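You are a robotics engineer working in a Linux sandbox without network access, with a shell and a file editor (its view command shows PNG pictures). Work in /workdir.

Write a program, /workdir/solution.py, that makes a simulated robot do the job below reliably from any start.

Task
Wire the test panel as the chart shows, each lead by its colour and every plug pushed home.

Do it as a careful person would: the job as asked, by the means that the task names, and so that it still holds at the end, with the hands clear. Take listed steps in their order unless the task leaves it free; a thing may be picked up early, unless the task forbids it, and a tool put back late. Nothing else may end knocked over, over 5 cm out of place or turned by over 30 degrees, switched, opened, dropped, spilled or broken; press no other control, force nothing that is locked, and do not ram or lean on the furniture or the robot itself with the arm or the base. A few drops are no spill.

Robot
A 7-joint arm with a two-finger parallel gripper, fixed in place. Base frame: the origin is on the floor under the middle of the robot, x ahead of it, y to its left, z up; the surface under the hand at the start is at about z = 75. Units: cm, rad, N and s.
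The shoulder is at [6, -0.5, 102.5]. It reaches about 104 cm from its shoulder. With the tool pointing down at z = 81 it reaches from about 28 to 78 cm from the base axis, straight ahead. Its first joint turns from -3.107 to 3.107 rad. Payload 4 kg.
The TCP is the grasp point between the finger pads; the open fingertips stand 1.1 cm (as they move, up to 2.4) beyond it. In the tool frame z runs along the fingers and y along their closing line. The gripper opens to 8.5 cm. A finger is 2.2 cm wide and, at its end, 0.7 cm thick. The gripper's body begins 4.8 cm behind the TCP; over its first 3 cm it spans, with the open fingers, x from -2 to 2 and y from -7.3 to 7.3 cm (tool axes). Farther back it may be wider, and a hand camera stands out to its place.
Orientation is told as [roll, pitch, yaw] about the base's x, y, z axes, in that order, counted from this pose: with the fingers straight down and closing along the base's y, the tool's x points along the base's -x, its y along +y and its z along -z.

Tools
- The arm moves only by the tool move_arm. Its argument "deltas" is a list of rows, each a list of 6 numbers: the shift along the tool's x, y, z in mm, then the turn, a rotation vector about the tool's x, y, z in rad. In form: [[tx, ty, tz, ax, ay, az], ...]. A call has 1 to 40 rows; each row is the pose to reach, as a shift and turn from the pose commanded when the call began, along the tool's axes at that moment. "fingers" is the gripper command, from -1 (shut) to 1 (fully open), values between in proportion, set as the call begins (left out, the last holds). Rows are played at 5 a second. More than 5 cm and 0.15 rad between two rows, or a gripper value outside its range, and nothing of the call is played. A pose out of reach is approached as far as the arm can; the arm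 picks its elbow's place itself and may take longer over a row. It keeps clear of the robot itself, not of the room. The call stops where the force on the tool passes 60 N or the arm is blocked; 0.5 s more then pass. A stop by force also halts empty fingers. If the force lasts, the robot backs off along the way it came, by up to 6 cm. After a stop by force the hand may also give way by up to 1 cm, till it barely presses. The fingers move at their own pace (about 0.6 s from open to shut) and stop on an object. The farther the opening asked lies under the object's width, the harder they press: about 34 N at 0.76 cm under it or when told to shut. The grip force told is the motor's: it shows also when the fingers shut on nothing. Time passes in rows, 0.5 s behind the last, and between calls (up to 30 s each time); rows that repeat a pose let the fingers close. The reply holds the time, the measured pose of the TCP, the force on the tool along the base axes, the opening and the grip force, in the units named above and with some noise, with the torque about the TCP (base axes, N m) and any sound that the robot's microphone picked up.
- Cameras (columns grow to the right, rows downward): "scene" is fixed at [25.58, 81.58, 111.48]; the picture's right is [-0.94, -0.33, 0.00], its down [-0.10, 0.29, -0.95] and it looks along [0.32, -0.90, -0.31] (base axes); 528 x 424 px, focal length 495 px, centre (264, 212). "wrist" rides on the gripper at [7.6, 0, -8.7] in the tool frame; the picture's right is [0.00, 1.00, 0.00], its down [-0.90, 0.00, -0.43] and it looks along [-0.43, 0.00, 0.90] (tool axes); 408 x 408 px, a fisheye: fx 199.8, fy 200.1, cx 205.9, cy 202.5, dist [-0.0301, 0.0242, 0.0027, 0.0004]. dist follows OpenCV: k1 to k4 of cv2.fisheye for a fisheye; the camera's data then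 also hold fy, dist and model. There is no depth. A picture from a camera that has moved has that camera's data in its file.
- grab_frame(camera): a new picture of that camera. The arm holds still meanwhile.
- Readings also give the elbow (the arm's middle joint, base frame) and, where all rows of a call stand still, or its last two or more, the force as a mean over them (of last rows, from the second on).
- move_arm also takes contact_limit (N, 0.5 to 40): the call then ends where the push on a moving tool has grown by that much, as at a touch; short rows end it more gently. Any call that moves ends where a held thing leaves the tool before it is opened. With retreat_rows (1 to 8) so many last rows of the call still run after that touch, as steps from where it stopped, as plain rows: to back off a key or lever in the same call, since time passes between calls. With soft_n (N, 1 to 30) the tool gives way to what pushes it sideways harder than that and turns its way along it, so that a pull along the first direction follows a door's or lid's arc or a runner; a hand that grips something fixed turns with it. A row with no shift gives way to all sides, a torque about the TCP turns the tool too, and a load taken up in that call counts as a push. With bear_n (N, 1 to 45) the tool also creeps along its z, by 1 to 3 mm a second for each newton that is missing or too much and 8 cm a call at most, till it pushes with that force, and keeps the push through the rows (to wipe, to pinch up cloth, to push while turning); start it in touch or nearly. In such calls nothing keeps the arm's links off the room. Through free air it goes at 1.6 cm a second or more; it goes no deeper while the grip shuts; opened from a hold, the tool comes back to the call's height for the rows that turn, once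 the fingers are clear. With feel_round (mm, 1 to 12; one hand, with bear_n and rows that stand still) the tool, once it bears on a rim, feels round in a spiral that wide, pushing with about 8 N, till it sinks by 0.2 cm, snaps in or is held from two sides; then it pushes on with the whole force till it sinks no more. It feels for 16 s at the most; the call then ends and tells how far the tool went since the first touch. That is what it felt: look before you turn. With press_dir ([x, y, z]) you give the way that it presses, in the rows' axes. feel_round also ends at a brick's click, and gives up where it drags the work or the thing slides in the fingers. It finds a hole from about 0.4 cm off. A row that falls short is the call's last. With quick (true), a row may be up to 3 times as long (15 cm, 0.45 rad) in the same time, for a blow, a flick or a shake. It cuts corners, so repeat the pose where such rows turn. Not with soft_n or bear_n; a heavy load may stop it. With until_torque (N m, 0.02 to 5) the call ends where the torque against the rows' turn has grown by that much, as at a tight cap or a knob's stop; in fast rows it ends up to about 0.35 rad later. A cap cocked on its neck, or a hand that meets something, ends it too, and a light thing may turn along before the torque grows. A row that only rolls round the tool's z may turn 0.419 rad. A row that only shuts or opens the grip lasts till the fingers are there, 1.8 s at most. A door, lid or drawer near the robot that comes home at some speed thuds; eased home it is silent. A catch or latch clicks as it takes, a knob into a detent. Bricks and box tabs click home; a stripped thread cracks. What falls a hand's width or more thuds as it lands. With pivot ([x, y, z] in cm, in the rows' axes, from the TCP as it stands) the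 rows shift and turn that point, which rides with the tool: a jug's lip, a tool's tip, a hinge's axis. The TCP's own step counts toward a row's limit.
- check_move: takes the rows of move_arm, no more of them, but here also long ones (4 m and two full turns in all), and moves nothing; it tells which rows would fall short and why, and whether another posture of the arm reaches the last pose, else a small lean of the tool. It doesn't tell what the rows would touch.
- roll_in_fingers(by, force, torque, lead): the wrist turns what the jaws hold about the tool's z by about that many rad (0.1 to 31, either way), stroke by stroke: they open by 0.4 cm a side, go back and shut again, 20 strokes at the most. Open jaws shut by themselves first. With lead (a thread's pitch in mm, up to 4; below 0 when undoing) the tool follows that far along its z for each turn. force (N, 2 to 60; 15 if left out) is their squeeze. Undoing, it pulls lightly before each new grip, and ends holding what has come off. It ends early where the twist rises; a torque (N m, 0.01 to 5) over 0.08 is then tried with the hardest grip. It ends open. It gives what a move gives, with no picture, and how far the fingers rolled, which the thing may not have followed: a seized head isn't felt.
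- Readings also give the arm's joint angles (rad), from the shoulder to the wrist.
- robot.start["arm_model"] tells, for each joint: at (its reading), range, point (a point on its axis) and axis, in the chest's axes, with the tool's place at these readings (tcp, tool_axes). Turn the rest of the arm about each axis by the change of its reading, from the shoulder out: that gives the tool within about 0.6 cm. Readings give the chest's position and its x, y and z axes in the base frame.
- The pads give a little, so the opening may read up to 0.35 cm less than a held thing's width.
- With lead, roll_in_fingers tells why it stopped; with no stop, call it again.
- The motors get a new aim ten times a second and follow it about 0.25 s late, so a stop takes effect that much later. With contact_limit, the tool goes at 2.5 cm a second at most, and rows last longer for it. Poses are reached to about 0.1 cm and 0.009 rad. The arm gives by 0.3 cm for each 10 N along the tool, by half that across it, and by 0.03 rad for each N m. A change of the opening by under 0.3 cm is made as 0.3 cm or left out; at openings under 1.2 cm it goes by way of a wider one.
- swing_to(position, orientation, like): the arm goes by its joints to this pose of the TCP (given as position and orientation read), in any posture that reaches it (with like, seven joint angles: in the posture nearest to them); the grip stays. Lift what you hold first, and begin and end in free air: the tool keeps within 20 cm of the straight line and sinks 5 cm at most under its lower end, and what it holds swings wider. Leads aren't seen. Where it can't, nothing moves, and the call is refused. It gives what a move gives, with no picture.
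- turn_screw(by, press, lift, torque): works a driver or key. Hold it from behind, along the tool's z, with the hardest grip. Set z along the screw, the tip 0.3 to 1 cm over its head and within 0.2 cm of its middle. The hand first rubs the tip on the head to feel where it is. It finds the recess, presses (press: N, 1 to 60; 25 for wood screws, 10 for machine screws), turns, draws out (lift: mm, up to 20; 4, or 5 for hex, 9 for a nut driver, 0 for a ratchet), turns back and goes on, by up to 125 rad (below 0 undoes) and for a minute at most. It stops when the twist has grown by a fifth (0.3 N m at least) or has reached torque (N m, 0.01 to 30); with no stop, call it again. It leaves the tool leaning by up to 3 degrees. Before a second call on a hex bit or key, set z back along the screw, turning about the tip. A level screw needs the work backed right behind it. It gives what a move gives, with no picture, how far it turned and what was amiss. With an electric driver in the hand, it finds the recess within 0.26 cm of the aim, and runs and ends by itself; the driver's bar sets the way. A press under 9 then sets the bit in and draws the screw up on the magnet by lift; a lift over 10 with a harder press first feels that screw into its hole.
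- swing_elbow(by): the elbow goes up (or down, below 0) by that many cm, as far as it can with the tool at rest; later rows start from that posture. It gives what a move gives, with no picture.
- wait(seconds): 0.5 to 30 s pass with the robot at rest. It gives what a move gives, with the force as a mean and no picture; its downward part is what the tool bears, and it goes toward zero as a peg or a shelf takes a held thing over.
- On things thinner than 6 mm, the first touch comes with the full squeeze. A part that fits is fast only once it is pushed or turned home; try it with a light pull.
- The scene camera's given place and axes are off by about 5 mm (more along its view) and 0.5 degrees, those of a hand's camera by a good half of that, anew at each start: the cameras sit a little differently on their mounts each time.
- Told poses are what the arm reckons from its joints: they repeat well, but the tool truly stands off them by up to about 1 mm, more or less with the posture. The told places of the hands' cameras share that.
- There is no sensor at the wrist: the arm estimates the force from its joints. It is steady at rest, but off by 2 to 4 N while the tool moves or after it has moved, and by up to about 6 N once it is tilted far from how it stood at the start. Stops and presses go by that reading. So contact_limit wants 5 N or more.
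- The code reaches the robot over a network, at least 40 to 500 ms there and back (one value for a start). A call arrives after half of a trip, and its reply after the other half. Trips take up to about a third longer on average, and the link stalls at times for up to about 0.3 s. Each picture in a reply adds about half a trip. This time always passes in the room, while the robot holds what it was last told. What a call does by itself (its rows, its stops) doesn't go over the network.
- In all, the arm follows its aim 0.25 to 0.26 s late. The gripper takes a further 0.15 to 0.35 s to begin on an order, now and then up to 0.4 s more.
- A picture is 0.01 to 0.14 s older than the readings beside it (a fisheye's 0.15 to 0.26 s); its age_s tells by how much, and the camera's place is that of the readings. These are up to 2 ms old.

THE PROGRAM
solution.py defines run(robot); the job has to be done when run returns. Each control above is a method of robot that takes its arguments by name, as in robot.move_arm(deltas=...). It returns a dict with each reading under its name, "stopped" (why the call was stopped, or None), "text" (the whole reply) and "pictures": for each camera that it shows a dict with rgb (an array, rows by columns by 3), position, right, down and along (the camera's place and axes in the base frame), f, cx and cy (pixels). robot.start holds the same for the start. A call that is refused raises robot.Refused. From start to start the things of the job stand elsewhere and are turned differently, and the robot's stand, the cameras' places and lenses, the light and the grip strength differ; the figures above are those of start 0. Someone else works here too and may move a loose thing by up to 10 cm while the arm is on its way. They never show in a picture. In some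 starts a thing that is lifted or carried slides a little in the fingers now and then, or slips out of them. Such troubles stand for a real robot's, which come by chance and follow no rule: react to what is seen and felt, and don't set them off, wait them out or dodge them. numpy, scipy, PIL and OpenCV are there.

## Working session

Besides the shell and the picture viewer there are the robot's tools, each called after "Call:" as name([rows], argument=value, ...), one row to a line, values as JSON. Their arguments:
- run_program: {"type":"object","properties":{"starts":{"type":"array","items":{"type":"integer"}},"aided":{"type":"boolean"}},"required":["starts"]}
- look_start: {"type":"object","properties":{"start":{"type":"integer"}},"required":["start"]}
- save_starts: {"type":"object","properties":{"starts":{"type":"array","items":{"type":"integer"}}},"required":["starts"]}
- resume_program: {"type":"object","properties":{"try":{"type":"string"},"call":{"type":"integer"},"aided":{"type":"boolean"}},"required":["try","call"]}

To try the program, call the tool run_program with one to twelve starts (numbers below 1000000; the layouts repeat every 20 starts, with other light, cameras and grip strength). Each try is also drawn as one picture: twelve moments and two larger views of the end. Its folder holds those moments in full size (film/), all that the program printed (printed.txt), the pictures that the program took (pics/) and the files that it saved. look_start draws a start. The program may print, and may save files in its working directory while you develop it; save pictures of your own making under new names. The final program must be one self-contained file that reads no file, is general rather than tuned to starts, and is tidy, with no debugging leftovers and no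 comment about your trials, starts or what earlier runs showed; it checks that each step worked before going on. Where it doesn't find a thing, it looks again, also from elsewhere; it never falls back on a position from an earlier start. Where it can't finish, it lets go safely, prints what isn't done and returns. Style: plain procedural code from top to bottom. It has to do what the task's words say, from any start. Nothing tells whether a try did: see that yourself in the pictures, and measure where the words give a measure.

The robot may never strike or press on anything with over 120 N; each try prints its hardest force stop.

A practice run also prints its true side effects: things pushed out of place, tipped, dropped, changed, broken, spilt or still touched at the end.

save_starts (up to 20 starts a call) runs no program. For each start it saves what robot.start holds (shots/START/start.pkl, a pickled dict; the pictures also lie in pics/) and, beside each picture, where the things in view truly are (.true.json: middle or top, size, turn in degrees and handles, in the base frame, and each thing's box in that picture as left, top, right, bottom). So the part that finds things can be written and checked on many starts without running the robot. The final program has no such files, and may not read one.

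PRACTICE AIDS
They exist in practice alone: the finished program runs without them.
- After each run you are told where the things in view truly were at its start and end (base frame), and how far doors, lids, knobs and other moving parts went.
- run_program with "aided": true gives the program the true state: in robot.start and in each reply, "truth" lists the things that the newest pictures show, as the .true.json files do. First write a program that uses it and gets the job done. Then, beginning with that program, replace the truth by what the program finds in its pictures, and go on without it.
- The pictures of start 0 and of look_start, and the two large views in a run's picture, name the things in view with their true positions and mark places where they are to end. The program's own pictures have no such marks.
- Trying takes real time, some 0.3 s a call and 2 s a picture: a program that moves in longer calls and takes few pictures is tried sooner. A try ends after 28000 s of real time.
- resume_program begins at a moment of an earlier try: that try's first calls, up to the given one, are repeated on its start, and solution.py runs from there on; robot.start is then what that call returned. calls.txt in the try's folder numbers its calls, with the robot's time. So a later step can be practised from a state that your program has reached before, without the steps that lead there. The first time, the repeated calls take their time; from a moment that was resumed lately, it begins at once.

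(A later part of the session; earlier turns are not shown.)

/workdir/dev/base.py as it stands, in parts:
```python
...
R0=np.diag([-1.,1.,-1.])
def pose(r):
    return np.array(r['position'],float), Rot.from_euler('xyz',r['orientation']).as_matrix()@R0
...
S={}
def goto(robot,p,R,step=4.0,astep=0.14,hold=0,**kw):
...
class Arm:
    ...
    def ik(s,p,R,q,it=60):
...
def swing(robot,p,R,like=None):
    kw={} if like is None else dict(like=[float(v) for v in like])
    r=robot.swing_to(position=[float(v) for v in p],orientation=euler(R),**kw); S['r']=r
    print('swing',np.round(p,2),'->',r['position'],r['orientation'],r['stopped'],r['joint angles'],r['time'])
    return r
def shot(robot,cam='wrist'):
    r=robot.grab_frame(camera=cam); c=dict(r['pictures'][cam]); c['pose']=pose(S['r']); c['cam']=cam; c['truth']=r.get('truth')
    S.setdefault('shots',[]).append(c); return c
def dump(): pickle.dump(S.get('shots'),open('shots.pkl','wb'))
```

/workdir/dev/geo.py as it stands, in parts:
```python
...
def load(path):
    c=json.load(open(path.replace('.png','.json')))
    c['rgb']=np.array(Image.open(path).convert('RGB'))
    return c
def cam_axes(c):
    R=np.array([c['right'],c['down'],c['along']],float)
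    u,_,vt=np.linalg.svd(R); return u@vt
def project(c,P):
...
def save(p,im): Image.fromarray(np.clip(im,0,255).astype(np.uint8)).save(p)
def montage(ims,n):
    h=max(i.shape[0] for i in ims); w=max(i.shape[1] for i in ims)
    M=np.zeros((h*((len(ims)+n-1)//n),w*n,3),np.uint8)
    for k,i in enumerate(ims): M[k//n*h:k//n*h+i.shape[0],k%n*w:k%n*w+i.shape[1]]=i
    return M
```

View /workdir/pics/a.png

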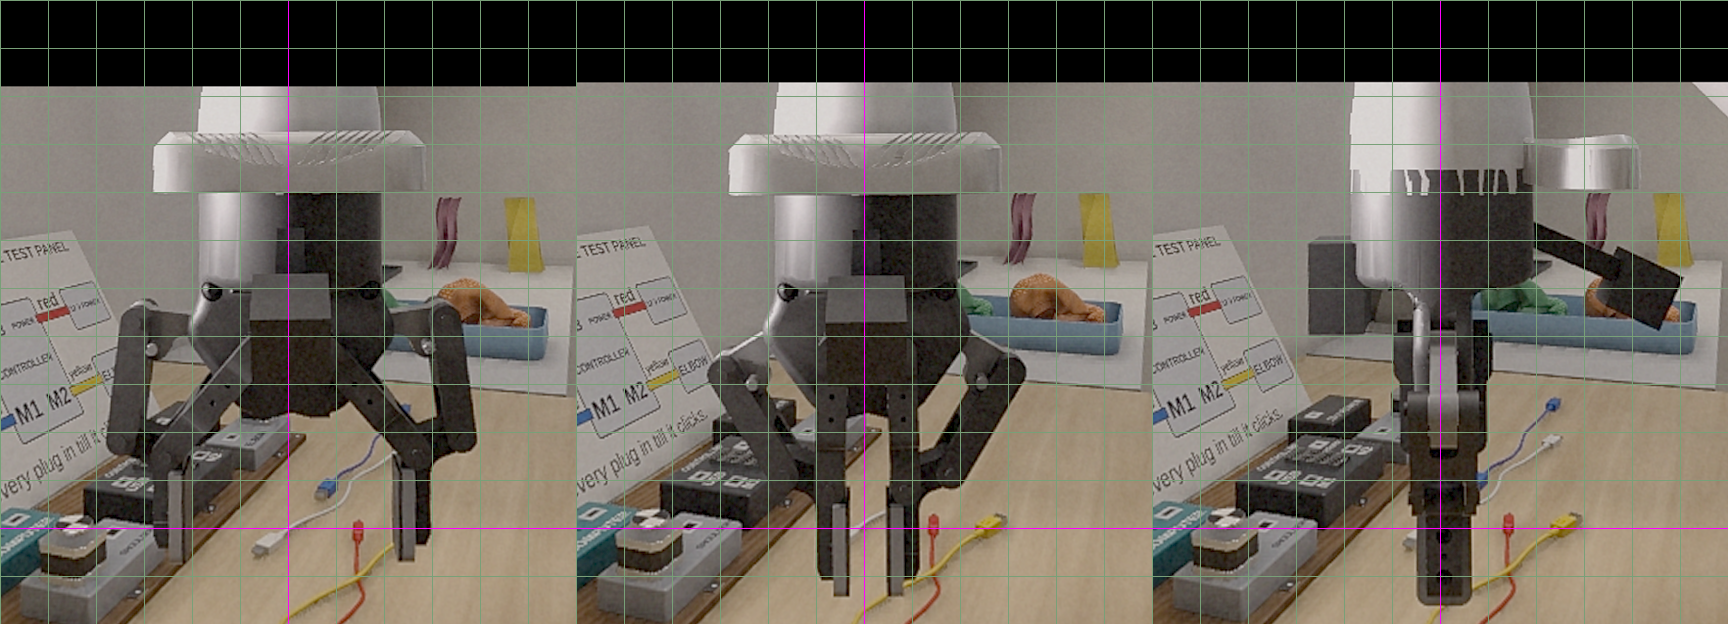

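View /workdir/pics/b.png

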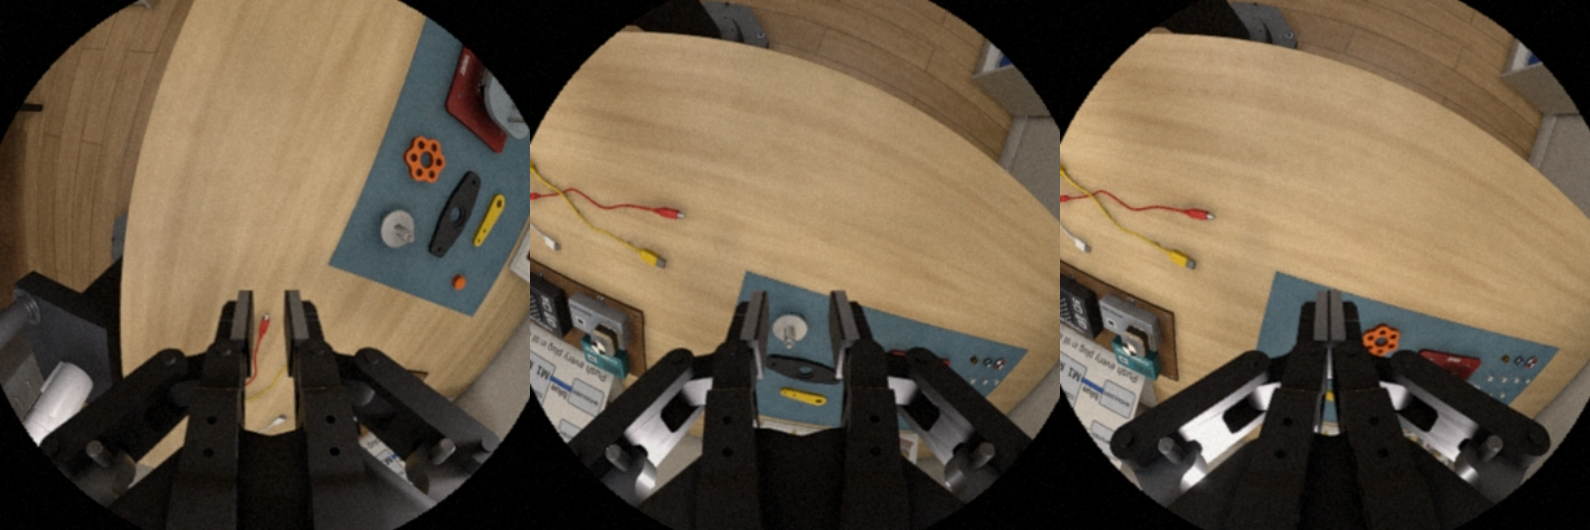

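```bash
cd /workdir; cat > dev/ba0.py <<'EOF'
import sys,glob,pickle; sys.path.insert(0,'dev')
from geo import *
from scipy.spatial.transform import Rotation as Rot
from scipy.optimize import least_squares
sh=[c for c in pickle.load(open('runs/004_start0/shots.pkl','rb')) if c['cam']=='wrist'][:11]
sh+=[load(f) for f in sorted(glob.glob('runs/003_start0/pics/*wrist.png'))[2:9]]
names=['M1','M2','USB','POWER','SHOULDER','ELBOW','COMPUTER','SUPPLY']
X=np.array([[64.2,11.5,79],[64.2,2,79],[68.4,11.5,79],[68.4,2,79],[64.2,19.5,79],[64.2,-6,79],[73.5,20.3,79.4],[73.5,-6.5,79.6]])
holes=[(1.35,.95),(1.35,.95),(1.35,.6),(.7,),(1.35,.95),(1.35,.95),(1.35,.6),(.7,)]
s=20
def templ(h):
    n=4; U,V=np.meshgrid((np.arange(61*n)+.5)/n-30.5,(np.arange(47*n)+.5)/n-23.5); U/=s; V/=s
    T=np.where((abs(U)<1.2)&(abs(V)<.85),1.,.25)
    T[(np.hypot(U,V)<h[0]/2) if len(h)==1 else (abs(U)<h[0]/2)&(abs(V)<h[1]/2)]=0
    return cv2.GaussianBlur(cv2.resize(T,(61,47),interpolation=cv2.INTER_AREA),(0,0),1.3).astype(np.float32)
def fix(c,d):
    c=dict(c); A=cam_axes(c); c['position']=np.array(c['position'])+d[:3]@A
    A=Rot.from_rotvec(d[3:6]).as_matrix().T@A; c['right'],c['down'],c['along']=A; return c
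d=np.zeros(6)
for it in range(3):
    obs=[]
    for i,c in enumerate(sh):
        cc=fix(c,d)
        for k in range(8):
            uv=project(cc,X[k])
            if np.hypot(uv[0]-206,uv[1]-202)>175 or uv[1]>232: continue
            m=20 if it==0 else 8
            U,V=np.meshgrid(np.arange(-30-m,31+m)/s,np.arange(-23-m,24+m)/s)
            P=X[k]+np.stack([V,U,0*U],-1); uv=project(cc,P).astype(np.float32)
            g=cv2.remap(c['rgb'].astype(np.float32).mean(2),uv[...,0]-.5,uv[...,1]-.5,cv2.INTER_CUBIC)
            M=cv2.matchTemplate(g,templ(holes[k]),cv2.TM_CCOEFF_NORMED); a,b=np.unravel_index(M.argmax(),M.shape)
            if M.max()<.7 or min(a,b)==0 or max(a,b)==2*m: continue
            da=.5*(M[a-1,b]-M[a+1,b])/(M[a-1,b]-2*M[a,b]+M[a+1,b]); db=.5*(M[a,b-1]-M[a,b+1])/(M[a,b-1]-2*M[a,b]+M[a,b+1])
            obs.append((i,k,project(cc,X[k]+[(a+da-m)/s,(b+db-m)/s,0]),M.max()))
    def res(v):
        cs=[fix(c,v[24:]) for c in sh]; Y=v[:24].reshape(8,3)
        return np.concatenate([project(cs[i],Y[k])-uv for i,k,uv,_ in obs])
    r=least_squares(res,np.r_[X.ravel(),d],loss='soft_l1'); X=r.x[:24].reshape(8,3); d=r.x[24:]
    print(len(obs),np.sqrt(np.mean(r.fun**2)),d.round(4))
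for n,x in zip(names,X): print(n,x.round(2),(x-X[:4].mean(0)).round(2))
e=r.fun.reshape(-1,2)
for i in range(len(sh)):
    m=[j for j,o in enumerate(obs) if o[0]==i]; print(i,len(m),e[m].mean(0).round(2),e[m].std(0).round(2),np.round([obs[j][3] for j in m],2))
pickle.dump((X,d),open('dev/ba0.pkl','wb'))
EOF
python3 dev/ba0.py
```

```text
95 0.6489413336103688 [-0.0332  0.0139  0.5425  0.0014 -0.0014  0.0006]
93 0.6234498422343945 [-3.970e-02  1.520e-02  5.462e-01  1.600e-03 -1.200e-03  4.000e-04]
93 0.6234583688040592 [-3.950e-02  1.540e-02  5.461e-01  1.600e-03 -1.200e-03  4.000e-04]
M1 [64.57 11.23 79.44] [-1.99  4.48 -0.04]
M2 [64.57  2.26 79.48] [-1.99 -4.49  0.01]
USB [68.57 11.24 79.45] [ 2.01  4.49 -0.02]
POWER [68.52  2.27 79.52] [ 1.97 -4.48  0.05]
SHOULDER [64.57 19.65 78.6 ] [-1.99 12.91 -0.87]
ELBOW [64.55 -6.06 78.79] [ -2.01 -12.81  -0.68]
COMPUTER [74.02 20.65 78.83] [ 7.46 13.9  -0.64]
SUPPLY [73.99 -6.51 79.62] [  7.44 -13.26   0.14]
0 6 [0.58 0.15] [0.11 0.04] [0.88 0.88 0.9  0.93 0.78 0.79]
1 6 [ 1.76 -1.81] [0.31 0.16] [0.91 0.91 0.92 0.95 0.81 0.94]
2 5 [-0.16 -0.11] [0.07 0.06] [0.9  0.88 0.91 0.94 0.81]
3 2 [ 0.15 -0.06] [0.09 0.2 ] [0.88 0.95]
4 3 [-0.79  0.4 ] [0.23 0.15] [0.89 0.9  0.91]
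5 4 [0.27 0.3 ] [0.08 0.12] [0.89 0.94 0.81 0.96]
6 4 [ 0.16 -0.23] [0.13 0.08] [0.87 0.93 0.83 0.96]
7 5 [-0.44  0.18] [0.23 0.09] [0.87 0.94 0.82 0.96 0.94]
8 5 [-0.17 -0.34] [0.15 0.08] [0.84 0.9  0.9  0.94 0.81]
9 3 [0.27 0.76] [0.31 0.17] [0.93 0.83 0.92]
10 5 [ 0.9  -0.44] [0.11 0.14] [0.89 0.87 0.9  0.94 0.82]
11 7 [-0.29  0.34] [0.19 0.07] [0.91 0.89 0.91 0.95 0.83 0.95 0.91]
12 8 [-0.22 -0.22] [0.34 0.15] [0.9  0.92 0.91 0.95 0.82 0.81 0.96 0.94]
13 7 [0.2  0.42] [0.16 0.07] [0.89 0.87 0.91 0.93 0.82 0.82 0.95]
14 7 [-0.34  0.38] [0.28 0.18] [0.91 0.89 0.91 0.94 0.81 0.94 0.93]
15 4 [-0.92 -0.89] [0.54 0.13] [0.78 0.91 0.95 0.95]
16 7 [-0.29  0.17] [0.23 0.16] [0.73 0.88 0.94 0.75 0.87 0.96 0.94]
17 5 [-0.1   0.11] [0.14 0.08] [0.91 0.88 0.95 0.96 0.94]
```

```bash
cd /workdir; cat >> dev/base.py <<'EOF'
def tool_for(d,n,a):
    z=-np.cos(a)*n+np.sin(a)*d; x=np.sin(a)*n+np.cos(a)*d
    return np.c_[x,np.cross(z,x),z]
def wait(robot,s=0.5):
    r=robot.wait(seconds=s); S['r']=r; print('wait',r['position'],r['orientation'],r['contact_force'],r['width'],r['grip_force']); return r
def tr(c,name): 
    for t in c['truth']:
        if t['name']==name: print('   ',t)
UP=np.array([0,0,1.])
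EOF
cat dev/base.py > solution.py; cat >> solution.py <<'EOF'
def run(robot):
    S['r']=robot.start; arm=Arm(robot.start)
    a=np.radians(50); yaw=np.radians(86); d=np.array([np.cos(yaw),np.sin(yaw),0])
    front=np.array([51.8,-2.8,75.6])+1.25*d
    R=tool_for(d,UP,a)
    L=front-(0.3+2.2*np.cos(a))*d; L[2]=75.1
    p=L-R@[-1.1,0,2.35]
    q,e=arm.ik(p+8*UP,R,[0,0.6,0,1.4,0,1.2,1.57]); print(q,e)
    swing(robot,p+8*UP,R,q)
    goto(robot,p+2*UP,R,fingers=-0.35); wait(robot); wait(robot); wait(robot); shot(robot)
    r=goto(robot,p-0.8*UP,R,step=0.2,contact_limit=6); print(r['text']); wait(robot)
    pt=pose(S['r'])[0]; print('touch dz',pt-p)
    goto(robot,[p[0],p[1],pt[2]+0.2],R); wait(robot); shot(robot)
    r=robot.move_arm(deltas=[[0]*6]*5,fingers=-1); S['r']=r; print(r['text'])
    pg,Rg=pose(r); hold=Rg.T@(front-pg); print('hold',hold)
    tr(shot(robot),'blue plug')
    goto(robot,pg+12*UP,R); wait(robot); tr(shot(robot),'blue plug')
    Ri=tool_for(-UP,np.array([-1.,0,0]),a)
    sock=np.array([64.57,11.23,79.45])
    pi=sock-Ri@hold
    goto(robot,pi+[-4,0,8],Ri,astep=0.1); wait(robot); tr(shot(robot),'blue plug'); shot(robot,'scene')
    goto(robot,pi+1.7*UP,Ri,step=2); wait(robot); tr(shot(robot),'blue plug'); shot(robot,'scene')
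    r=robot.move_arm(deltas=[[0]*6]*3,bear_n=25,feel_round=5,press_dir=[float(v) for v in Ri.T@-UP]); S['r']=r; print(r['text'])
    wait(robot); print('left',pose(S['r'])[0]-pi); tr(shot(robot),'blue plug')
    r=robot.move_arm(deltas=[[0]*6]*4,fingers=-0.35); S['r']=r; print(r['text'])
    p,R=pose(r); goto(robot,p-6*R[:,2],R); wait(robot); tr(shot(robot),'blue plug'); shot(robot,'scene')
    goto(robot,[58,7,100],R0); wait(robot); tr(shot(robot),'blue plug')
    dump()
EOF
```

```text
(no output)
```

Call:
run_program(starts=[0], aided=true)

```text
start 0: the program ran to its end; ended at 53 s after 35 calls; force stops 0; side effects: none; picture: runs/005_start0/film.png
truly, at the start (base frame, cm): blue lead middle [50.6, -17.6, 75.4]; blue plug middle [51.8, -2.8, 75.6], turned -4.0 degrees; blue plug middle [49.6, -32.4, 75.6], turned -4.0 degrees; yellow lead middle [45.6, 18.5, 75.5]; yellow plug middle [48.7, 32.9, 75.6], turned -8.0 degrees; yellow plug middle [40.8, 4.4, 75.6], turned -21.0 degrees; white lead middle [49.9, -3.6, 75.3]; white plug middle [53.3, 10.7, 75.4], turned -13.0 degrees; white plug middle [46.8, -17.9, 75.4], turned -13.0 degrees; red lead middle [43.5, 20.3, 75.3]; red plug middle [41.7, 34.9, 75.5], turned 6.0 degrees; red plug middle [46.0, 5.9, 75.5], turned 13.0 degrees
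truly, at the end (base frame, cm): blue lead middle [64.6, 2.1, 83.1]; blue plug middle [64.5, 11.3, 80.7], turned 90.0 degrees; blue plug middle [57.6, -7.0, 76.6], turned -63.0 degrees; yellow lead middle [45.6, 18.5, 75.5]; yellow plug middle [48.7, 32.9, 75.6], turned -8.0 degrees; yellow plug middle [40.8, 4.4, 75.6], turned -21.0 degrees; white lead middle [49.9, -3.6, 75.3]; white plug middle [53.3, 10.7, 75.4], turned -13.0 degrees; white plug middle [46.8, -17.9, 75.4], turned -13.0 degrees; red lead middle [43.5, 20.3, 75.3]; red plug middle [41.7, 34.9, 75.5], turned 6.0 degrees; red plug middle [46.0, 5.9, 75.5], turned 13.0 degrees; wiring chart middle [89.0, 3.1, 88.3], turned -89.0 degrees
0, 'tilt': 57, 'foot_top_z': [74.7, 78.5]}
time: 43.1
position: [62.28, 11.26, 82.01]
orientation: [-0.002, -0.775, 0.003]
contact_force: [-4.0, -0.2, 1.8]
mean force: [-5.34, -0.66, 10.4]
moment: [0.15, -0.37, 0.2]
width: 1.48
grip_force: 34.0
joint angles: [0.768, 0.803, 0.653, 2.159, 0.309, -0.473, 2.356]
elbow: [28.39, 20.71, 131.5]
joints allow a turn about the tool's z of: [6.283, -2.618]
the tool went since the first touch: [-0.13, 0.0, -1.06]
chest position: [0.0, -0.0, 102.48]
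chest axes: [[1.0, 0.0, 0.0], [0.0, 1.0, 0.0], [0.0, 0.0, 1.0]]
heard: snap
stopped in row 3: it sank and bears again, or is held from two sides; the commanded pose is now the measured one
wait [62.28, 11.26, 82.01] [0.0, -0.775, 0.003] [-3.6, -0.3, 1.3] 1.48 33.3
left [-0.12464288 -0.02183316 -0.19354801]
    {'name': 'blue plug', 'centre': [64.5, 11.3, 80.7], 'size': [1.5, 1.2, 4.9], 'yaw': 90.0, 'tilt': 2, 'foot_top_z': [78.2, 83.1]}
    {'name': 'blue plug', 'centre': [57.6, -7.0, 76.6], 'size': [1.5, 1.2, 4.9], 'yaw': -63.0, 'tilt': 58, 'foot_top_z': [74.7, 78.5]}
time: 46.0
position: [62.28, 11.26, 82.01]
orientation: [0.0, -0.775, 0.003]
contact_force: [-3.7, -0.4, 0.7]
mean force: [-3.56, -0.38, 0.84]
moment: [0.14, -0.4, 0.19]
width: 2.76
grip_force: 0.1
joint angles: [0.768, 0.801, 0.653, 2.159, 0.311, -0.471, 2.356]
elbow: [28.39, 20.71, 131.5]
joints allow a turn about the tool's z of: [6.283, -2.618]
chest position: [0.0, -0.0, 102.48]
chest axes: [[1.0, 0.0, 0.0], [0.0, 1.0, 0.0], [0.0, 0.0, 1.0]]
goto [58.08 11.25 86.3 ] -> [58.1, 11.27, 86.28] [0.0, -0.777, 0.004] [-2.9, -0.6, 0.6] 2.79 None [] [0.871, 0.651, 0.723, 2.274, 0.309, -0.421, 2.393]
wait [58.11, 11.24, 86.23] [-0.002, -0.775, 0.004] [-3.0, -0.7, 0.4] 2.76 0.1
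    {'name': 'blue plug', 'centre': [64.5, 11.3, 80.7], 'size': [1.5, 1.2, 4.9], 'yaw': 90.0, 'tilt': 1, 'foot_top_z': [78.2, 83.1]}
    {'name': 'blue plug', 'centre': [57.6, -7.0, 76.6], 'size': [1.5, 1.2, 4.9], 'yaw': -63.0, 'tilt': 58, 'foot_top_z': [74.7, 78.5]}
goto [ 58   7 100] -> [58.03, 7.01, 99.95] [0.0, -0.002, 0.0] [-1.3, -0.3, 0.5] 2.76 None [] [-0.082, 0.581, -0.384, 1.255, 0.213, 1.344, 2.85]
wait [58.03, 7.01, 99.91] [0.0, -0.002, 0.0] [-1.4, -0.4, 0.5] 2.76 0.1
    {'name': 'blue plug', 'centre': [64.5, 11.3, 80.7], 'size': [1.5, 1.2, 4.9], 'yaw': 90.0, 'tilt': 1, 'foot_top_z': [78.2, 83.1]}
    {'name': 'blue plug', 'centre': [57.6, -7.0, 76.6], 'size': [1.5, 1.2, 4.9], 'yaw': -63.0, 'tilt': 58, 'foot_top_z': [74.7, 78.5]}
```

```bash
cd /workdir; cat runs/005_start0/printed.txt | grep -v -e '^chest' -e '^elbow' -e '^joints allow' -e '^moment'| head -c 6000
```

```text
[-0.75048938  0.9013098  -0.30557789  1.57329185 -0.5781526   1.18463186
  2.36723836] 6.80139356484292e-05
swing [51.69 -4.35 85.45] -> [51.69, -4.37, 85.44] [0.002, 0.878, -1.637] None [-0.775, 0.913, -0.347, 1.569, -0.55, 1.175, 2.346] 14.6
goto [51.69 -4.35 79.45] -> [51.67, -4.34, 79.48] [-0.007, 0.869, -1.652] [-2.1, -3.1, 0.0] 2.79 None [] [-0.759, 1.018, -0.323, 1.576, -0.557, 1.082, 2.414]
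wait [51.68, -4.34, 79.49] [-0.007, 0.869, -1.652] [-2.1, -3.1, 0.0] 2.79 0.1
wait [51.67, -4.34, 79.48] [-0.007, 0.869, -1.652] [-2.1, -3.2, 0.0] 2.79 0.1
wait [51.67, -4.34, 79.49] [-0.007, 0.869, -1.652] [-2.1, -3.1, -0.1] 2.79 0.0
goto [51.69 -4.35 76.65] -> [51.66, -4.44, 77.63] [-0.002, 0.872, -1.64] [-1.0, -2.1, 2.6] 2.79 stopped in row 13: the force on the tool changed by as much as was asked; the commanded pose now lies on the row's line, as far along as the tool got [] [-0.761, 1.059, -0.325, 1.564, -0.548, 1.061, 2.436]
time: 22.6
position: [51.66, -4.44, 77.63]
orientation: [-0.002, 0.872, -1.64]
contact_force: [-1.0, -2.1, 2.6]
width: 2.79
grip_force: 0.2
joint angles: [-0.761, 1.059, -0.325, 1.564, -0.548, 1.061, 2.436]
stopped in row 13: the force on the tool changed by as much as was asked; the commanded pose now lies on the row's line, as far along as the tool got
wait [51.65, -4.44, 77.63] [0.0, 0.871, -1.639] [-0.9, -1.7, 2.5] 2.79 0.1
touch dz [-0.04137028 -0.08652262  0.17680023]
goto [51.69 -4.35 77.83] -> [51.75, -4.29, 77.75] [0.002, 0.871, -1.637] [-0.5, -1.7, -0.2] 2.79 None [] [-0.759, 1.056, -0.326, 1.567, -0.55, 1.058, 2.435]
wait [51.76, -4.3, 77.77] [0.002, 0.871, -1.637] [-0.5, -1.6, -0.3] 2.79 0.1
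time: 27.6
position: [51.75, -4.3, 77.77]
orientation: [0.002, 0.871, -1.637]
contact_force: [-0.5, -1.6, -0.3]
mean force: [-0.53, -1.61, -0.25]
width: 1.48
grip_force: 33.6
joint angles: [-0.759, 1.056, -0.326, 1.567, -0.55, 1.058, 2.435]
hold [ 0.11118675 -0.05183316  3.50120487]
    {'name': 'blue plug', 'centre': [51.9, -2.8, 75.6], 'size': [1.5, 1.2, 4.9], 'yaw': -4.0, 'tilt': 90, 'foot_top_z': [75.0, 76.2]}
    {'name': 'blue plug', 'centre': [49.6, -32.4, 75.6], 'size': [1.5, 1.2, 4.9], 'yaw': -4.0, 'tilt': 90, 'foot_top_z': [75.0, 76.2]}
goto [51.75 -4.3  89.77] -> [51.69, -4.31, 89.86] [0.002, 0.871, -1.637] [-2.0, -1.7, -1.3] 1.48 None [] [-0.782, 0.831, -0.363, 1.555, -0.546, 1.241, 2.283]
wait [51.69, -4.31, 89.81] [0.002, 0.871, -1.637] [-2.0, -1.8, -1.2] 1.48 33.6
    {'name': 'blue plug', 'centre': [51.8, -2.8, 87.7], 'size': [1.5, 1.2, 4.9], 'yaw': -4.0, 'tilt': 90, 'foot_top_z': [87.1, 88.3]}
    {'name': 'blue plug', 'centre': [49.8, -29.1, 75.8], 'size': [1.5, 1.2, 4.9], 'yaw': -4.0, 'tilt': 80, 'foot_top_z': [74.8, 76.8]}
goto [58.4  11.28 90.2 ] -> [58.51, 11.29, 90.25] [0.007, -0.694, -0.009] [-2.2, -1.3, -0.3] 1.52 None [] [0.759, 0.476, 0.578, 2.155, 0.482, -0.108, 2.316]
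wait [58.51, 11.26, 90.24] [0.007, -0.693, -0.011] [-2.3, -1.1, -0.5] 1.52 33.8
    {'name': 'blue plug', 'centre': [60.7, 11.2, 88.7], 'size': [1.5, 1.2, 4.9], 'yaw': 89.0, 'tilt': 1, 'foot_top_z': [86.2, 91.2]}
    {'name': 'blue plug', 'centre': [58.6, -6.4, 76.8], 'size': [1.5, 1.2, 4.9], 'yaw': -37.0, 'tilt': 53, 'foot_top_z': [74.7, 78.8]}
goto [62.4  11.28 83.9 ] -> [62.43, 11.23, 83.91] [0.0, -0.704, 0.004] [-1.7, -0.2, 1.7] 1.52 None [] [0.682, 0.693, 0.55, 2.093, 0.417, -0.274, 2.339]
wait [62.4, 11.25, 83.94] [0.0, -0.704, 0.004] [-1.7, -0.3, 1.6] 1.52 33.8
    {'name': 'blue plug', 'centre': [64.6, 11.3, 82.4], 'size': [1.5, 1.2, 4.9], 'yaw': 90.0, 'tilt': 0, 'foot_top_z': [80.0, 84.9]}
    {'name': 'blue plug', 'centre': [57.8, -6.8, 76.6], 'size': [1.5, 1.2, 4.9], 'yaw': -57.0, 'tilt': 57, 'foot_top_z': [74.7, 78.5]}
time: 43.1
position: [62.28, 11.26, 82.01]
orientation: [-0.002, -0.775, 0.003]
contact_force: [-4.0, -0.2, 1.8]
mean force: [-5.34, -0.66, 10.4]
width: 1.48
grip_force: 34.0
joint angles: [0.768, 0.803, 0.653, 2.159, 0.309, -0.473, 2.356]
the tool went since the first touch: [-0.13, 0.0, -1.06]
heard: snap
stopped in row 3: it sank and bears again, or is held from two sides; the commanded pose is now the measured one
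wait [62.28, 11.26, 82.01] [0.0, -0.775, 0.003] [-3.6, -0.3, 1.3] 1.48 33.3
left [-0.12464288 -0.02183316 -0.19354801]
    {'name': 'blue plug', 'centre': [64.5, 11.3, 80.7], 'size': [1.5, 1.2, 4.9], 'yaw': 90.0, 'tilt': 2, 'foot_top_z': [78.2, 83.1]}
    {'name': 'blue plug', 'centre': [57.6, -7.0, 76.6], 'size': [1.5, 1.2, 4.9], 'yaw': -63.0, 'tilt': 58, 'foot_top_z': [74.7, 78.5]}
time: 46.0
position: [62.28, 11.26, 82.01]
orientation: [0.0, -0.775, 0.003]
contact_force: [-3.7, -0.4, 0.7]
mean force: [-3.56, -0.38, 0.84]
width: 2.76
grip_force: 0.1
joint angles: [0.768, 0.801, 0.653, 2.159, 0.311, -0.471, 2.356]
goto [58.08 11.25 86.3 ] -> [58.1, 11.27, 86.28] [0.0, -0.777, 0.004] [-2.9, -0.6, 0.6] 2.79 None [] [0.871, 0.651, 0.723, 2.274, 0.309, -0.421, 2.393]
wait [58.11, 11.24, 86.23] [-0.002, -0.775, 0.004] [-3.0, -0.7, 0.4] 2.76 0.1
    {'name': 'blue plug', 'centre': [64.5, 11.3, 80.7], 'size': [1.5, 1.2, 4.9], 'yaw': 90.0, 'tilt': 1, 'foot_top_z': [78.2, 83.1]}
    {'name': 'blue plug', 'centre': [57.6, -7.0, 76.6], 'size': [1.5, 1.2, 4.9], 'yaw': -63.0, 'tilt': 58, 'foot_top_z': [74.7, 78.5]}
goto [ 58   7 100] -> [58.03, 7.01, 99.95] [0.0, -0.002, 0.0] [-1.3, -0.3, 0.5] 2.76 None [] [-0.082, 0.581, -0.384, 1.255, 0.213, 1.344, 2.85]
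wait [58.03, 7.01, 99.91] [0.0, -0.002, 0.0] [-1.4, -0.4, 0.5] 2.76 0.1
    {'name': 'blue plug', 'centre': [64.5, 11.3, 80.7], 'size': [1.5, 1.2, 4.9], 'yaw': 90.0, 'tilt': 1, 'foot_top_z': [78.2, 83.1]}
    {'name': 'blue plug', 'centre': [57.6, -7.0, 76.6], 'size': [1.5, 1.2, 4.9], 'yaw': -63.0, 'tilt': 58, 'foot_top_z': [74.7, 78.5]}
```

```bash
cd /workdir; cat > dev/show.py <<'EOF'
import sys,glob,pickle; sys.path.insert(0,'dev')
from geo import *
run=glob.glob(f'runs/{int(sys.argv[1]):03d}_*')[0]
sh=pickle.load(open(run+'/shots.pkl','rb'))
idx=eval(sys.argv[2]) if len(sys.argv)>2 else range(len(sh))
ims=[]
for i in idx:
    im=sh[i]['rgb']
    if im.shape[1]>408: im=(255*(im[8:416,0:408]/255)**0.7).astype(np.uint8)
    im=im.copy(); cv2.putText(im,str(i),(2,14),0,.5,(255,255,0)); ims.append(im)
save('pics/a.png',montage(ims,int(sys.argv[3]) if len(sys.argv)>3 else 4))
EOF
python3 dev/show.py 5
```

```text
(no output)
```

View /workdir/pics/a.png

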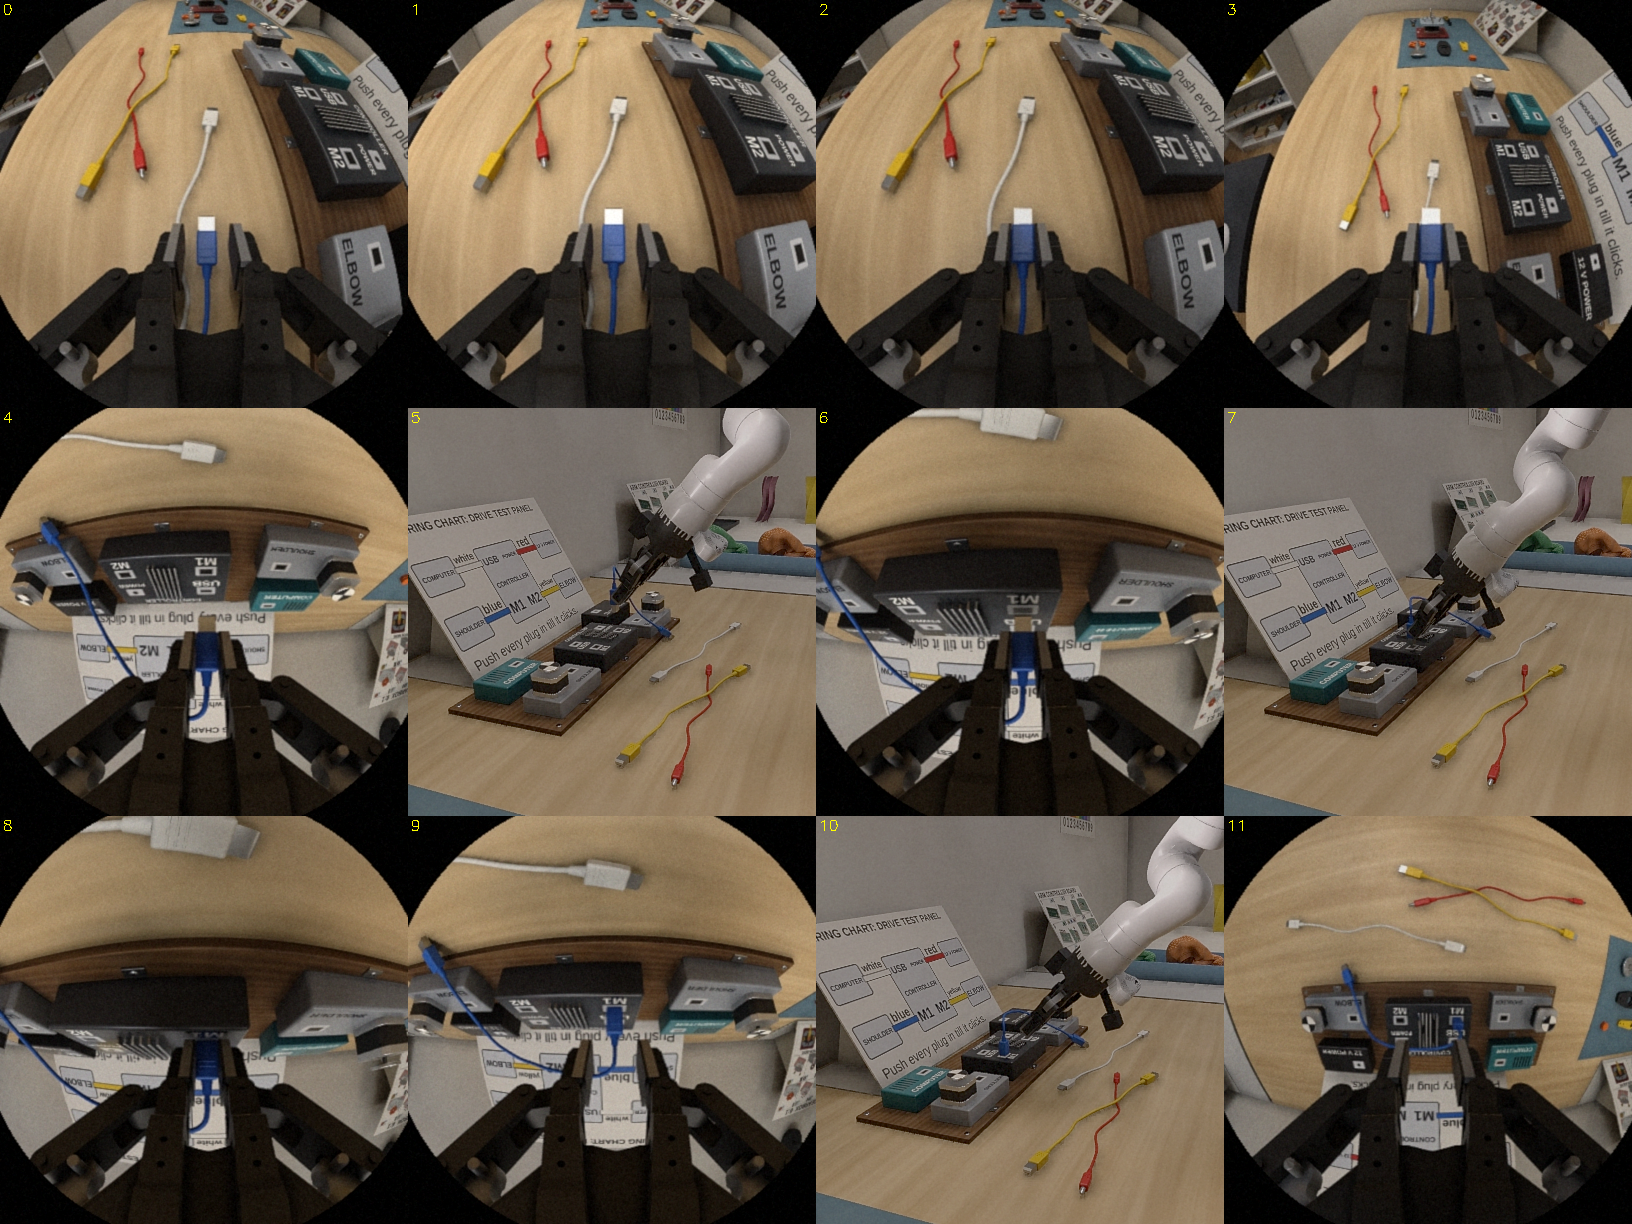

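```bash
cd /workdir; cat runs/005_start0/calls.txt | tr '\n' ';'; cat dev/base.py > solution.py; cat >> solution.py <<'EOF'
def run(robot):
    S['r']=robot.wait(seconds=0.5)
    a=np.radians(50); hold=np.array([0.11,-0.05,3.50])
    Ri=tool_for(-UP,np.array([-1.,0,0]),a)
    sock=np.array([64.57,11.23,79.45])
    def mv(p,R,**kw):
        p0,Ra=pose(S['r']); d=Ra.T@(p-p0); w=Rot.from_matrix(Ra.T@R).as_rotvec()
        n=int(max(1,np.ceil(np.linalg.norm(d)/kw.pop('step',3)),np.ceil(np.linalg.norm(w)/.14)))
        S['r']=robot.move_arm(deltas=[[float(v) for v in (*(d*10*k/n),*(w*k/n))] for k in range(1,n+1)],**kw); return S['r']
    for off,rot in [([0,0,0],[0,0,0]),([.3,0,0],[0,0,0]),([-.3,0.2,0],[0,0,0]),([0,0,0],[0,.14,0]),([0,0,0],[0,-.14,0]),([0,0,0],[0,0,.14]),([0,0,0],[0,.28,0]),([.6,0,0],[0,0,0])]:
        Q=Rot.from_rotvec(rot).as_matrix(); R=Q@Ri
        tip=hold+1.2*(Ri.T@-UP)
        p=sock+off+.3*UP-R@tip
        mv(p,R); t0=S['r']['time']
        r=robot.move_arm(deltas=[[0]*6]*2,bear_n=20,feel_round=5,press_dir=[float(v) for v in R.T@-UP]); S['r']=r
        p1,R1=pose(r)
        print(off,rot,'dt %.1f'%(r['time']-t0),'tip',(p1+R1@tip-sock).round(2),'rot',Rot.from_matrix(R1@Ri.T).as_rotvec().round(3),r['contact_force'],r.get('heard'),r['stopped'][:90],r.get('the tool went since the first touch'))
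        c=shot(robot); print([ (t['centre'],t['tilt'],t['yaw']) for t in c['truth'] if t['name']=='blue plug'][:1])
        r=mv(p1+1.8*UP,R1,step=0.3,contact_limit=30); print('   pull',r['contact_force'],r.get('heard'),r['stopped'],(pose(r)[0]-p1).round(2),r['width'])
        if r['stopped']: break
    dump()
EOF
```

```text
1 14.6 s swing_to;2 16.1 s move_arm;3 17.1 s wait;4 18.2 s wait;5 19.3 s wait;6 19.4 s grab_frame;7 22.6 s move_arm;8 23.7 s wait;9 24.4 s move_arm;10 25.5 s wait;11 25.6 s grab_frame;12 27.6 s move_arm;13 27.6 s grab_frame;14 29.2 s move_arm;15 30.3 s wait;16 30.4 s grab_frame;17 35.4 s move_arm;18 36.4 s wait;19 36.5 s grab_frame;20 36.6 s grab_frame;21 38.0 s move_arm;22 39.1 s wait;23 39.1 s grab_frame;24 39.2 s grab_frame;25 43.1 s move_arm;26 44.1 s wait;27 44.2 s grab_frame;28 46.0 s move_arm;29 47.1 s move_arm;30 48.2 s wait;31 48.3 s grab_frame;32 48.4 s grab_frame;33 51.8 s move_arm;34 52.9 s wait;35 52.9 s grab_frame;
```

Call:
resume_program(try="runs/005_start0", call=22, aided=true)

```text
start 0: the program crashed; ended at 108 s after 23 calls; force stops 0; side effects: blue drive lead a is still touched; picture: runs/006_start0/film.png
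truly, at the start (base frame, cm): blue lead middle [50.6, -17.6, 75.4]; blue plug middle [51.8, -2.8, 75.6], turned -4.0 degrees; blue plug middle [49.6, -32.4, 75.6], turned -4.0 degrees; yellow lead middle [45.6, 18.5, 75.5]; yellow plug middle [48.7, 32.9, 75.6], turned -8.0 degrees; yellow plug middle [40.8, 4.4, 75.6], turned -21.0 degrees; white lead middle [49.9, -3.6, 75.3]; white plug middle [53.3, 10.7, 75.4], turned -13.0 degrees; white plug middle [46.8, -17.9, 75.4], turned -13.0 degrees; red lead middle [43.5, 20.3, 75.3]; red plug middle [41.7, 34.9, 75.5], turned 6.0 degrees; red plug middle [46.0, 5.9, 75.5], turned 13.0 degrees
truly, at the end (base frame, cm): blue lead middle [64.3, 1.9, 83.5]; blue plug middle [64.4, 11.2, 81.7], turned 97.0 degrees; blue plug middle [57.6, -7.1, 76.6], turned -63.0 degrees; yellow lead middle [45.6, 18.5, 75.5]; yellow plug middle [48.7, 32.9, 75.6], turned -8.0 degrees; yellow plug middle [40.8, 4.4, 75.6], turned -21.0 degrees; white lead middle [49.9, -3.6, 75.3]; white plug middle [53.3, 10.7, 75.4], turned -13.0 degrees; white plug middle [46.8, -17.9, 75.4], turned -13.0 degrees; red lead middle [43.5, 20.3, 75.3]; red plug middle [41.7, 34.9, 75.5], turned 6.0 degrees; red plug middle [46.0, 5.9, 75.5], turned 13.0 degrees; wiring chart middle [89.0, 3.1, 88.3], turned -89.0 degrees; hub cap middle [68.3, 51.3, 75.8], turned 90.0 degrees
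[0, 0, 0] [0, 0, 0] dt 3.6 tip [ 0.14  0.01 -1.22] rot [-0.004 -0.058 -0.003] [-1.8, -0.7, 1.7] snap stopped in row 2: it sank and bears again, or is held from two sides; the commanded pose i [-0.13, 0.03, -1.01]
[([64.6, 11.3, 80.7], 1, 89.0)]
   pull [-2.6, -1.0, 1.8] pop None [0.   0.03 1.8 ] 1.48
[0.3, 0, 0] [0, 0, 0] dt 5.4 tip [ 0.22 -0.01 -1.22] rot [ 0.014 -0.061  0.009] [-2.4, 0.6, 3.0] snap stopped in row 2: it sank and bears again, or is held from two sides; the commanded pose i [-0.32, -0.04, -1.3]
[([64.6, 11.3, 80.7], 1, 90.0)]
   pull [-3.3, -0.3, -0.2] pop None [ 0.04 -0.02  1.81] 1.48
[-0.3, 0.2, 0] [0, 0, 0] dt 8.7 tip [ 0.3  -0.01 -0.82] rot [-0.005 -0.103 -0.027] [-2.9, -1.2, 1.2] None stopped in row 2: it sank and bears again, or is held from two sides; the commanded pose i [0.19, -0.15, -1.11]
[([64.5, 11.3, 81.1], 2, 89.0)]
   pull [-2.8, -1.1, -0.8] None None [-0.02  0.03  1.78] 1.52
[0, 0, 0] [0, 0.14, 0] dt 9.8 tip [ 0.01 -0.01 -1.31] rot [0.004 0.014 0.001] [-1.9, -1.7, 2.0] snap stopped in row 2: it sank and bears again, or is held from two sides; the commanded pose i [-0.61, -0.03, -1.29]
[([64.6, 11.3, 80.7], 1, 90.0)]
   pull [-2.6, -1.5, 0.8] pop None [ 0.01 -0.03  1.75] 1.48
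[0, 0, 0] [0, -0.14, 0] dt 7.4 tip [ 0.23 -0.   -0.54] rot [-0.008 -0.262 -0.005] [-3.3, -2.1, 1.9] None stopped in row 2: it sank and bears again, or is held from two sides; the commanded pose i [-0.22, 0.02, -0.54]
[([64.2, 11.3, 81.4], 12, 90.0)]
   pull [-3.7, -1.9, -0.1] None None [0.06 0.04 1.83] 1.48
Traceback (most recent call last):
  File "solution.py", line 78, in run
    print(off,rot,'dt %.1f'%(r['time']-t0),'tip',(p1+R1@tip-sock).round(2),'rot',Rot.from_matrix(R1@Ri.T).as_rotvec().round(3),r['contact_force'],r.get('heard'),r['stopped'][:90],r.get('the tool went since the first touch'))
                                                                                                                                                                 ~~~~~~~~~~~~^^^^^
TypeError: 'NoneType' object is not subscriptable
```

```bash
cd /workdir; cat runs/006*/printed.txt | head -c 3000
```

```text
[0, 0, 0] [0, 0, 0] dt 3.6 tip [ 0.14  0.01 -1.22] rot [-0.004 -0.058 -0.003] [-1.8, -0.7, 1.7] snap stopped in row 2: it sank and bears again, or is held from two sides; the commanded pose i [-0.13, 0.03, -1.01]
[([64.6, 11.3, 80.7], 1, 89.0)]
   pull [-2.6, -1.0, 1.8] pop None [0.   0.03 1.8 ] 1.48
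[0.3, 0, 0] [0, 0, 0] dt 5.4 tip [ 0.22 -0.01 -1.22] rot [ 0.014 -0.061  0.009] [-2.4, 0.6, 3.0] snap stopped in row 2: it sank and bears again, or is held from two sides; the commanded pose i [-0.32, -0.04, -1.3]
[([64.6, 11.3, 80.7], 1, 90.0)]
   pull [-3.3, -0.3, -0.2] pop None [ 0.04 -0.02  1.81] 1.48
[-0.3, 0.2, 0] [0, 0, 0] dt 8.7 tip [ 0.3  -0.01 -0.82] rot [-0.005 -0.103 -0.027] [-2.9, -1.2, 1.2] None stopped in row 2: it sank and bears again, or is held from two sides; the commanded pose i [0.19, -0.15, -1.11]
[([64.5, 11.3, 81.1], 2, 89.0)]
   pull [-2.8, -1.1, -0.8] None None [-0.02  0.03  1.78] 1.52
[0, 0, 0] [0, 0.14, 0] dt 9.8 tip [ 0.01 -0.01 -1.31] rot [0.004 0.014 0.001] [-1.9, -1.7, 2.0] snap stopped in row 2: it sank and bears again, or is held from two sides; the commanded pose i [-0.61, -0.03, -1.29]
[([64.6, 11.3, 80.7], 1, 90.0)]
   pull [-2.6, -1.5, 0.8] pop None [ 0.01 -0.03  1.75] 1.48
[0, 0, 0] [0, -0.14, 0] dt 7.4 tip [ 0.23 -0.   -0.54] rot [-0.008 -0.262 -0.005] [-3.3, -2.1, 1.9] None stopped in row 2: it sank and bears again, or is held from two sides; the commanded pose i [-0.22, 0.02, -0.54]
[([64.2, 11.3, 81.4], 12, 90.0)]
   pull [-3.7, -1.9, -0.1] None None [0.06 0.04 1.83] 1.48
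Traceback (most recent call last):
  File "solution.py", line 78, in run
    print(off,rot,'dt %.1f'%(r['time']-t0),'tip',(p1+R1@tip-sock).round(2),'rot',Rot.from_matrix(R1@Ri.T).as_rotvec().round(3),r['contact_force'],r.get('heard'),r['stopped'][:90],r.get('the tool went since the first touch'))
                                                                                                                                                                 ~~~~~~~~~~~~^^^^^
TypeError: 'NoneType' object is not subscriptable
```

```bash
cd /workdir; cat dev/base.py > solution.py; cat >> solution.py <<'EOF'
def run(robot):
    S['r']=robot.wait(seconds=0.5)
    a=np.radians(50); hold=np.array([0.11,-0.05,3.50])
    Ri=tool_for(-UP,np.array([-1.,0,0]),a)
    sock=np.array([64.57,11.23,79.45])
    def mv(p,R,**kw):
        p0,Ra=pose(S['r']); d=Ra.T@(p-p0); w=Rot.from_matrix(Ra.T@R).as_rotvec()
        n=int(max(1,np.ceil(np.linalg.norm(d)/kw.pop('step',3)),np.ceil(np.linalg.norm(w)/.14)))
        S['r']=robot.move_arm(deltas=[[float(v) for v in (*(d*10*k/n),*(w*k/n))] for k in range(1,n+1)],**kw); return S['r']
    for off,rot in [([0,0,0],[0,0,0]),([.12,0,0],[0,0,0]),([-.12,0,0],[0,0,0]),([0,.15,0],[0,0,0]),([.25,0,0],[0,0,0]),([-.25,0,0],[0,0,0]),([0,-.25,0],[0,0,0]),([0,0,0],[0,.1,0]),([0,0,0],[0,-.1,0]),([0,0,0],[0,0,.1]),([0,0,0],[0.1,0,0])]:
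        Q=Rot.from_rotvec(rot).as_matrix(); R=Q@Ri
        tip=hold+1.2*(Ri.T@-UP)
        p=sock+off+.3*UP-R@tip
        mv(p,R); t0=S['r']['time']; p0,R0_=pose(S['r'])
        r=mv(p-2.3*UP,R,step=.3,contact_limit=22)
        p1,R1=pose(r)
        print(off,rot,'from',(p0+R0_@tip-sock).round(2),'dt %.1f'%(r['time']-t0),'tip',(p1+R1@tip-sock).round(2),'rot',Rot.from_matrix(R1@Ri.T).as_rotvec().round(3),r['contact_force'],r.get('heard'),str(r['stopped'])[:30])
        r=mv(p1+(0.5-(p1+R1@tip-sock)[2])*UP,R1,step=0.5,contact_limit=12); print('   pull',r['contact_force'],r.get('heard'),str(r['stopped'])[:30],(pose(r)[0]-p1).round(2),r['width'])
        if r['stopped']: r=mv(p1+1.8*UP,R1,step=0.5); print(r.get('heard'))
    c=shot(robot); print([ (t['centre'],t['tilt'],t['yaw']) for t in c['truth'] if t['name']=='blue plug'][:1], pose(S['r'])[0]+pose(S['r'])[1]@hold)
EOF
```

```text
(no output)
```

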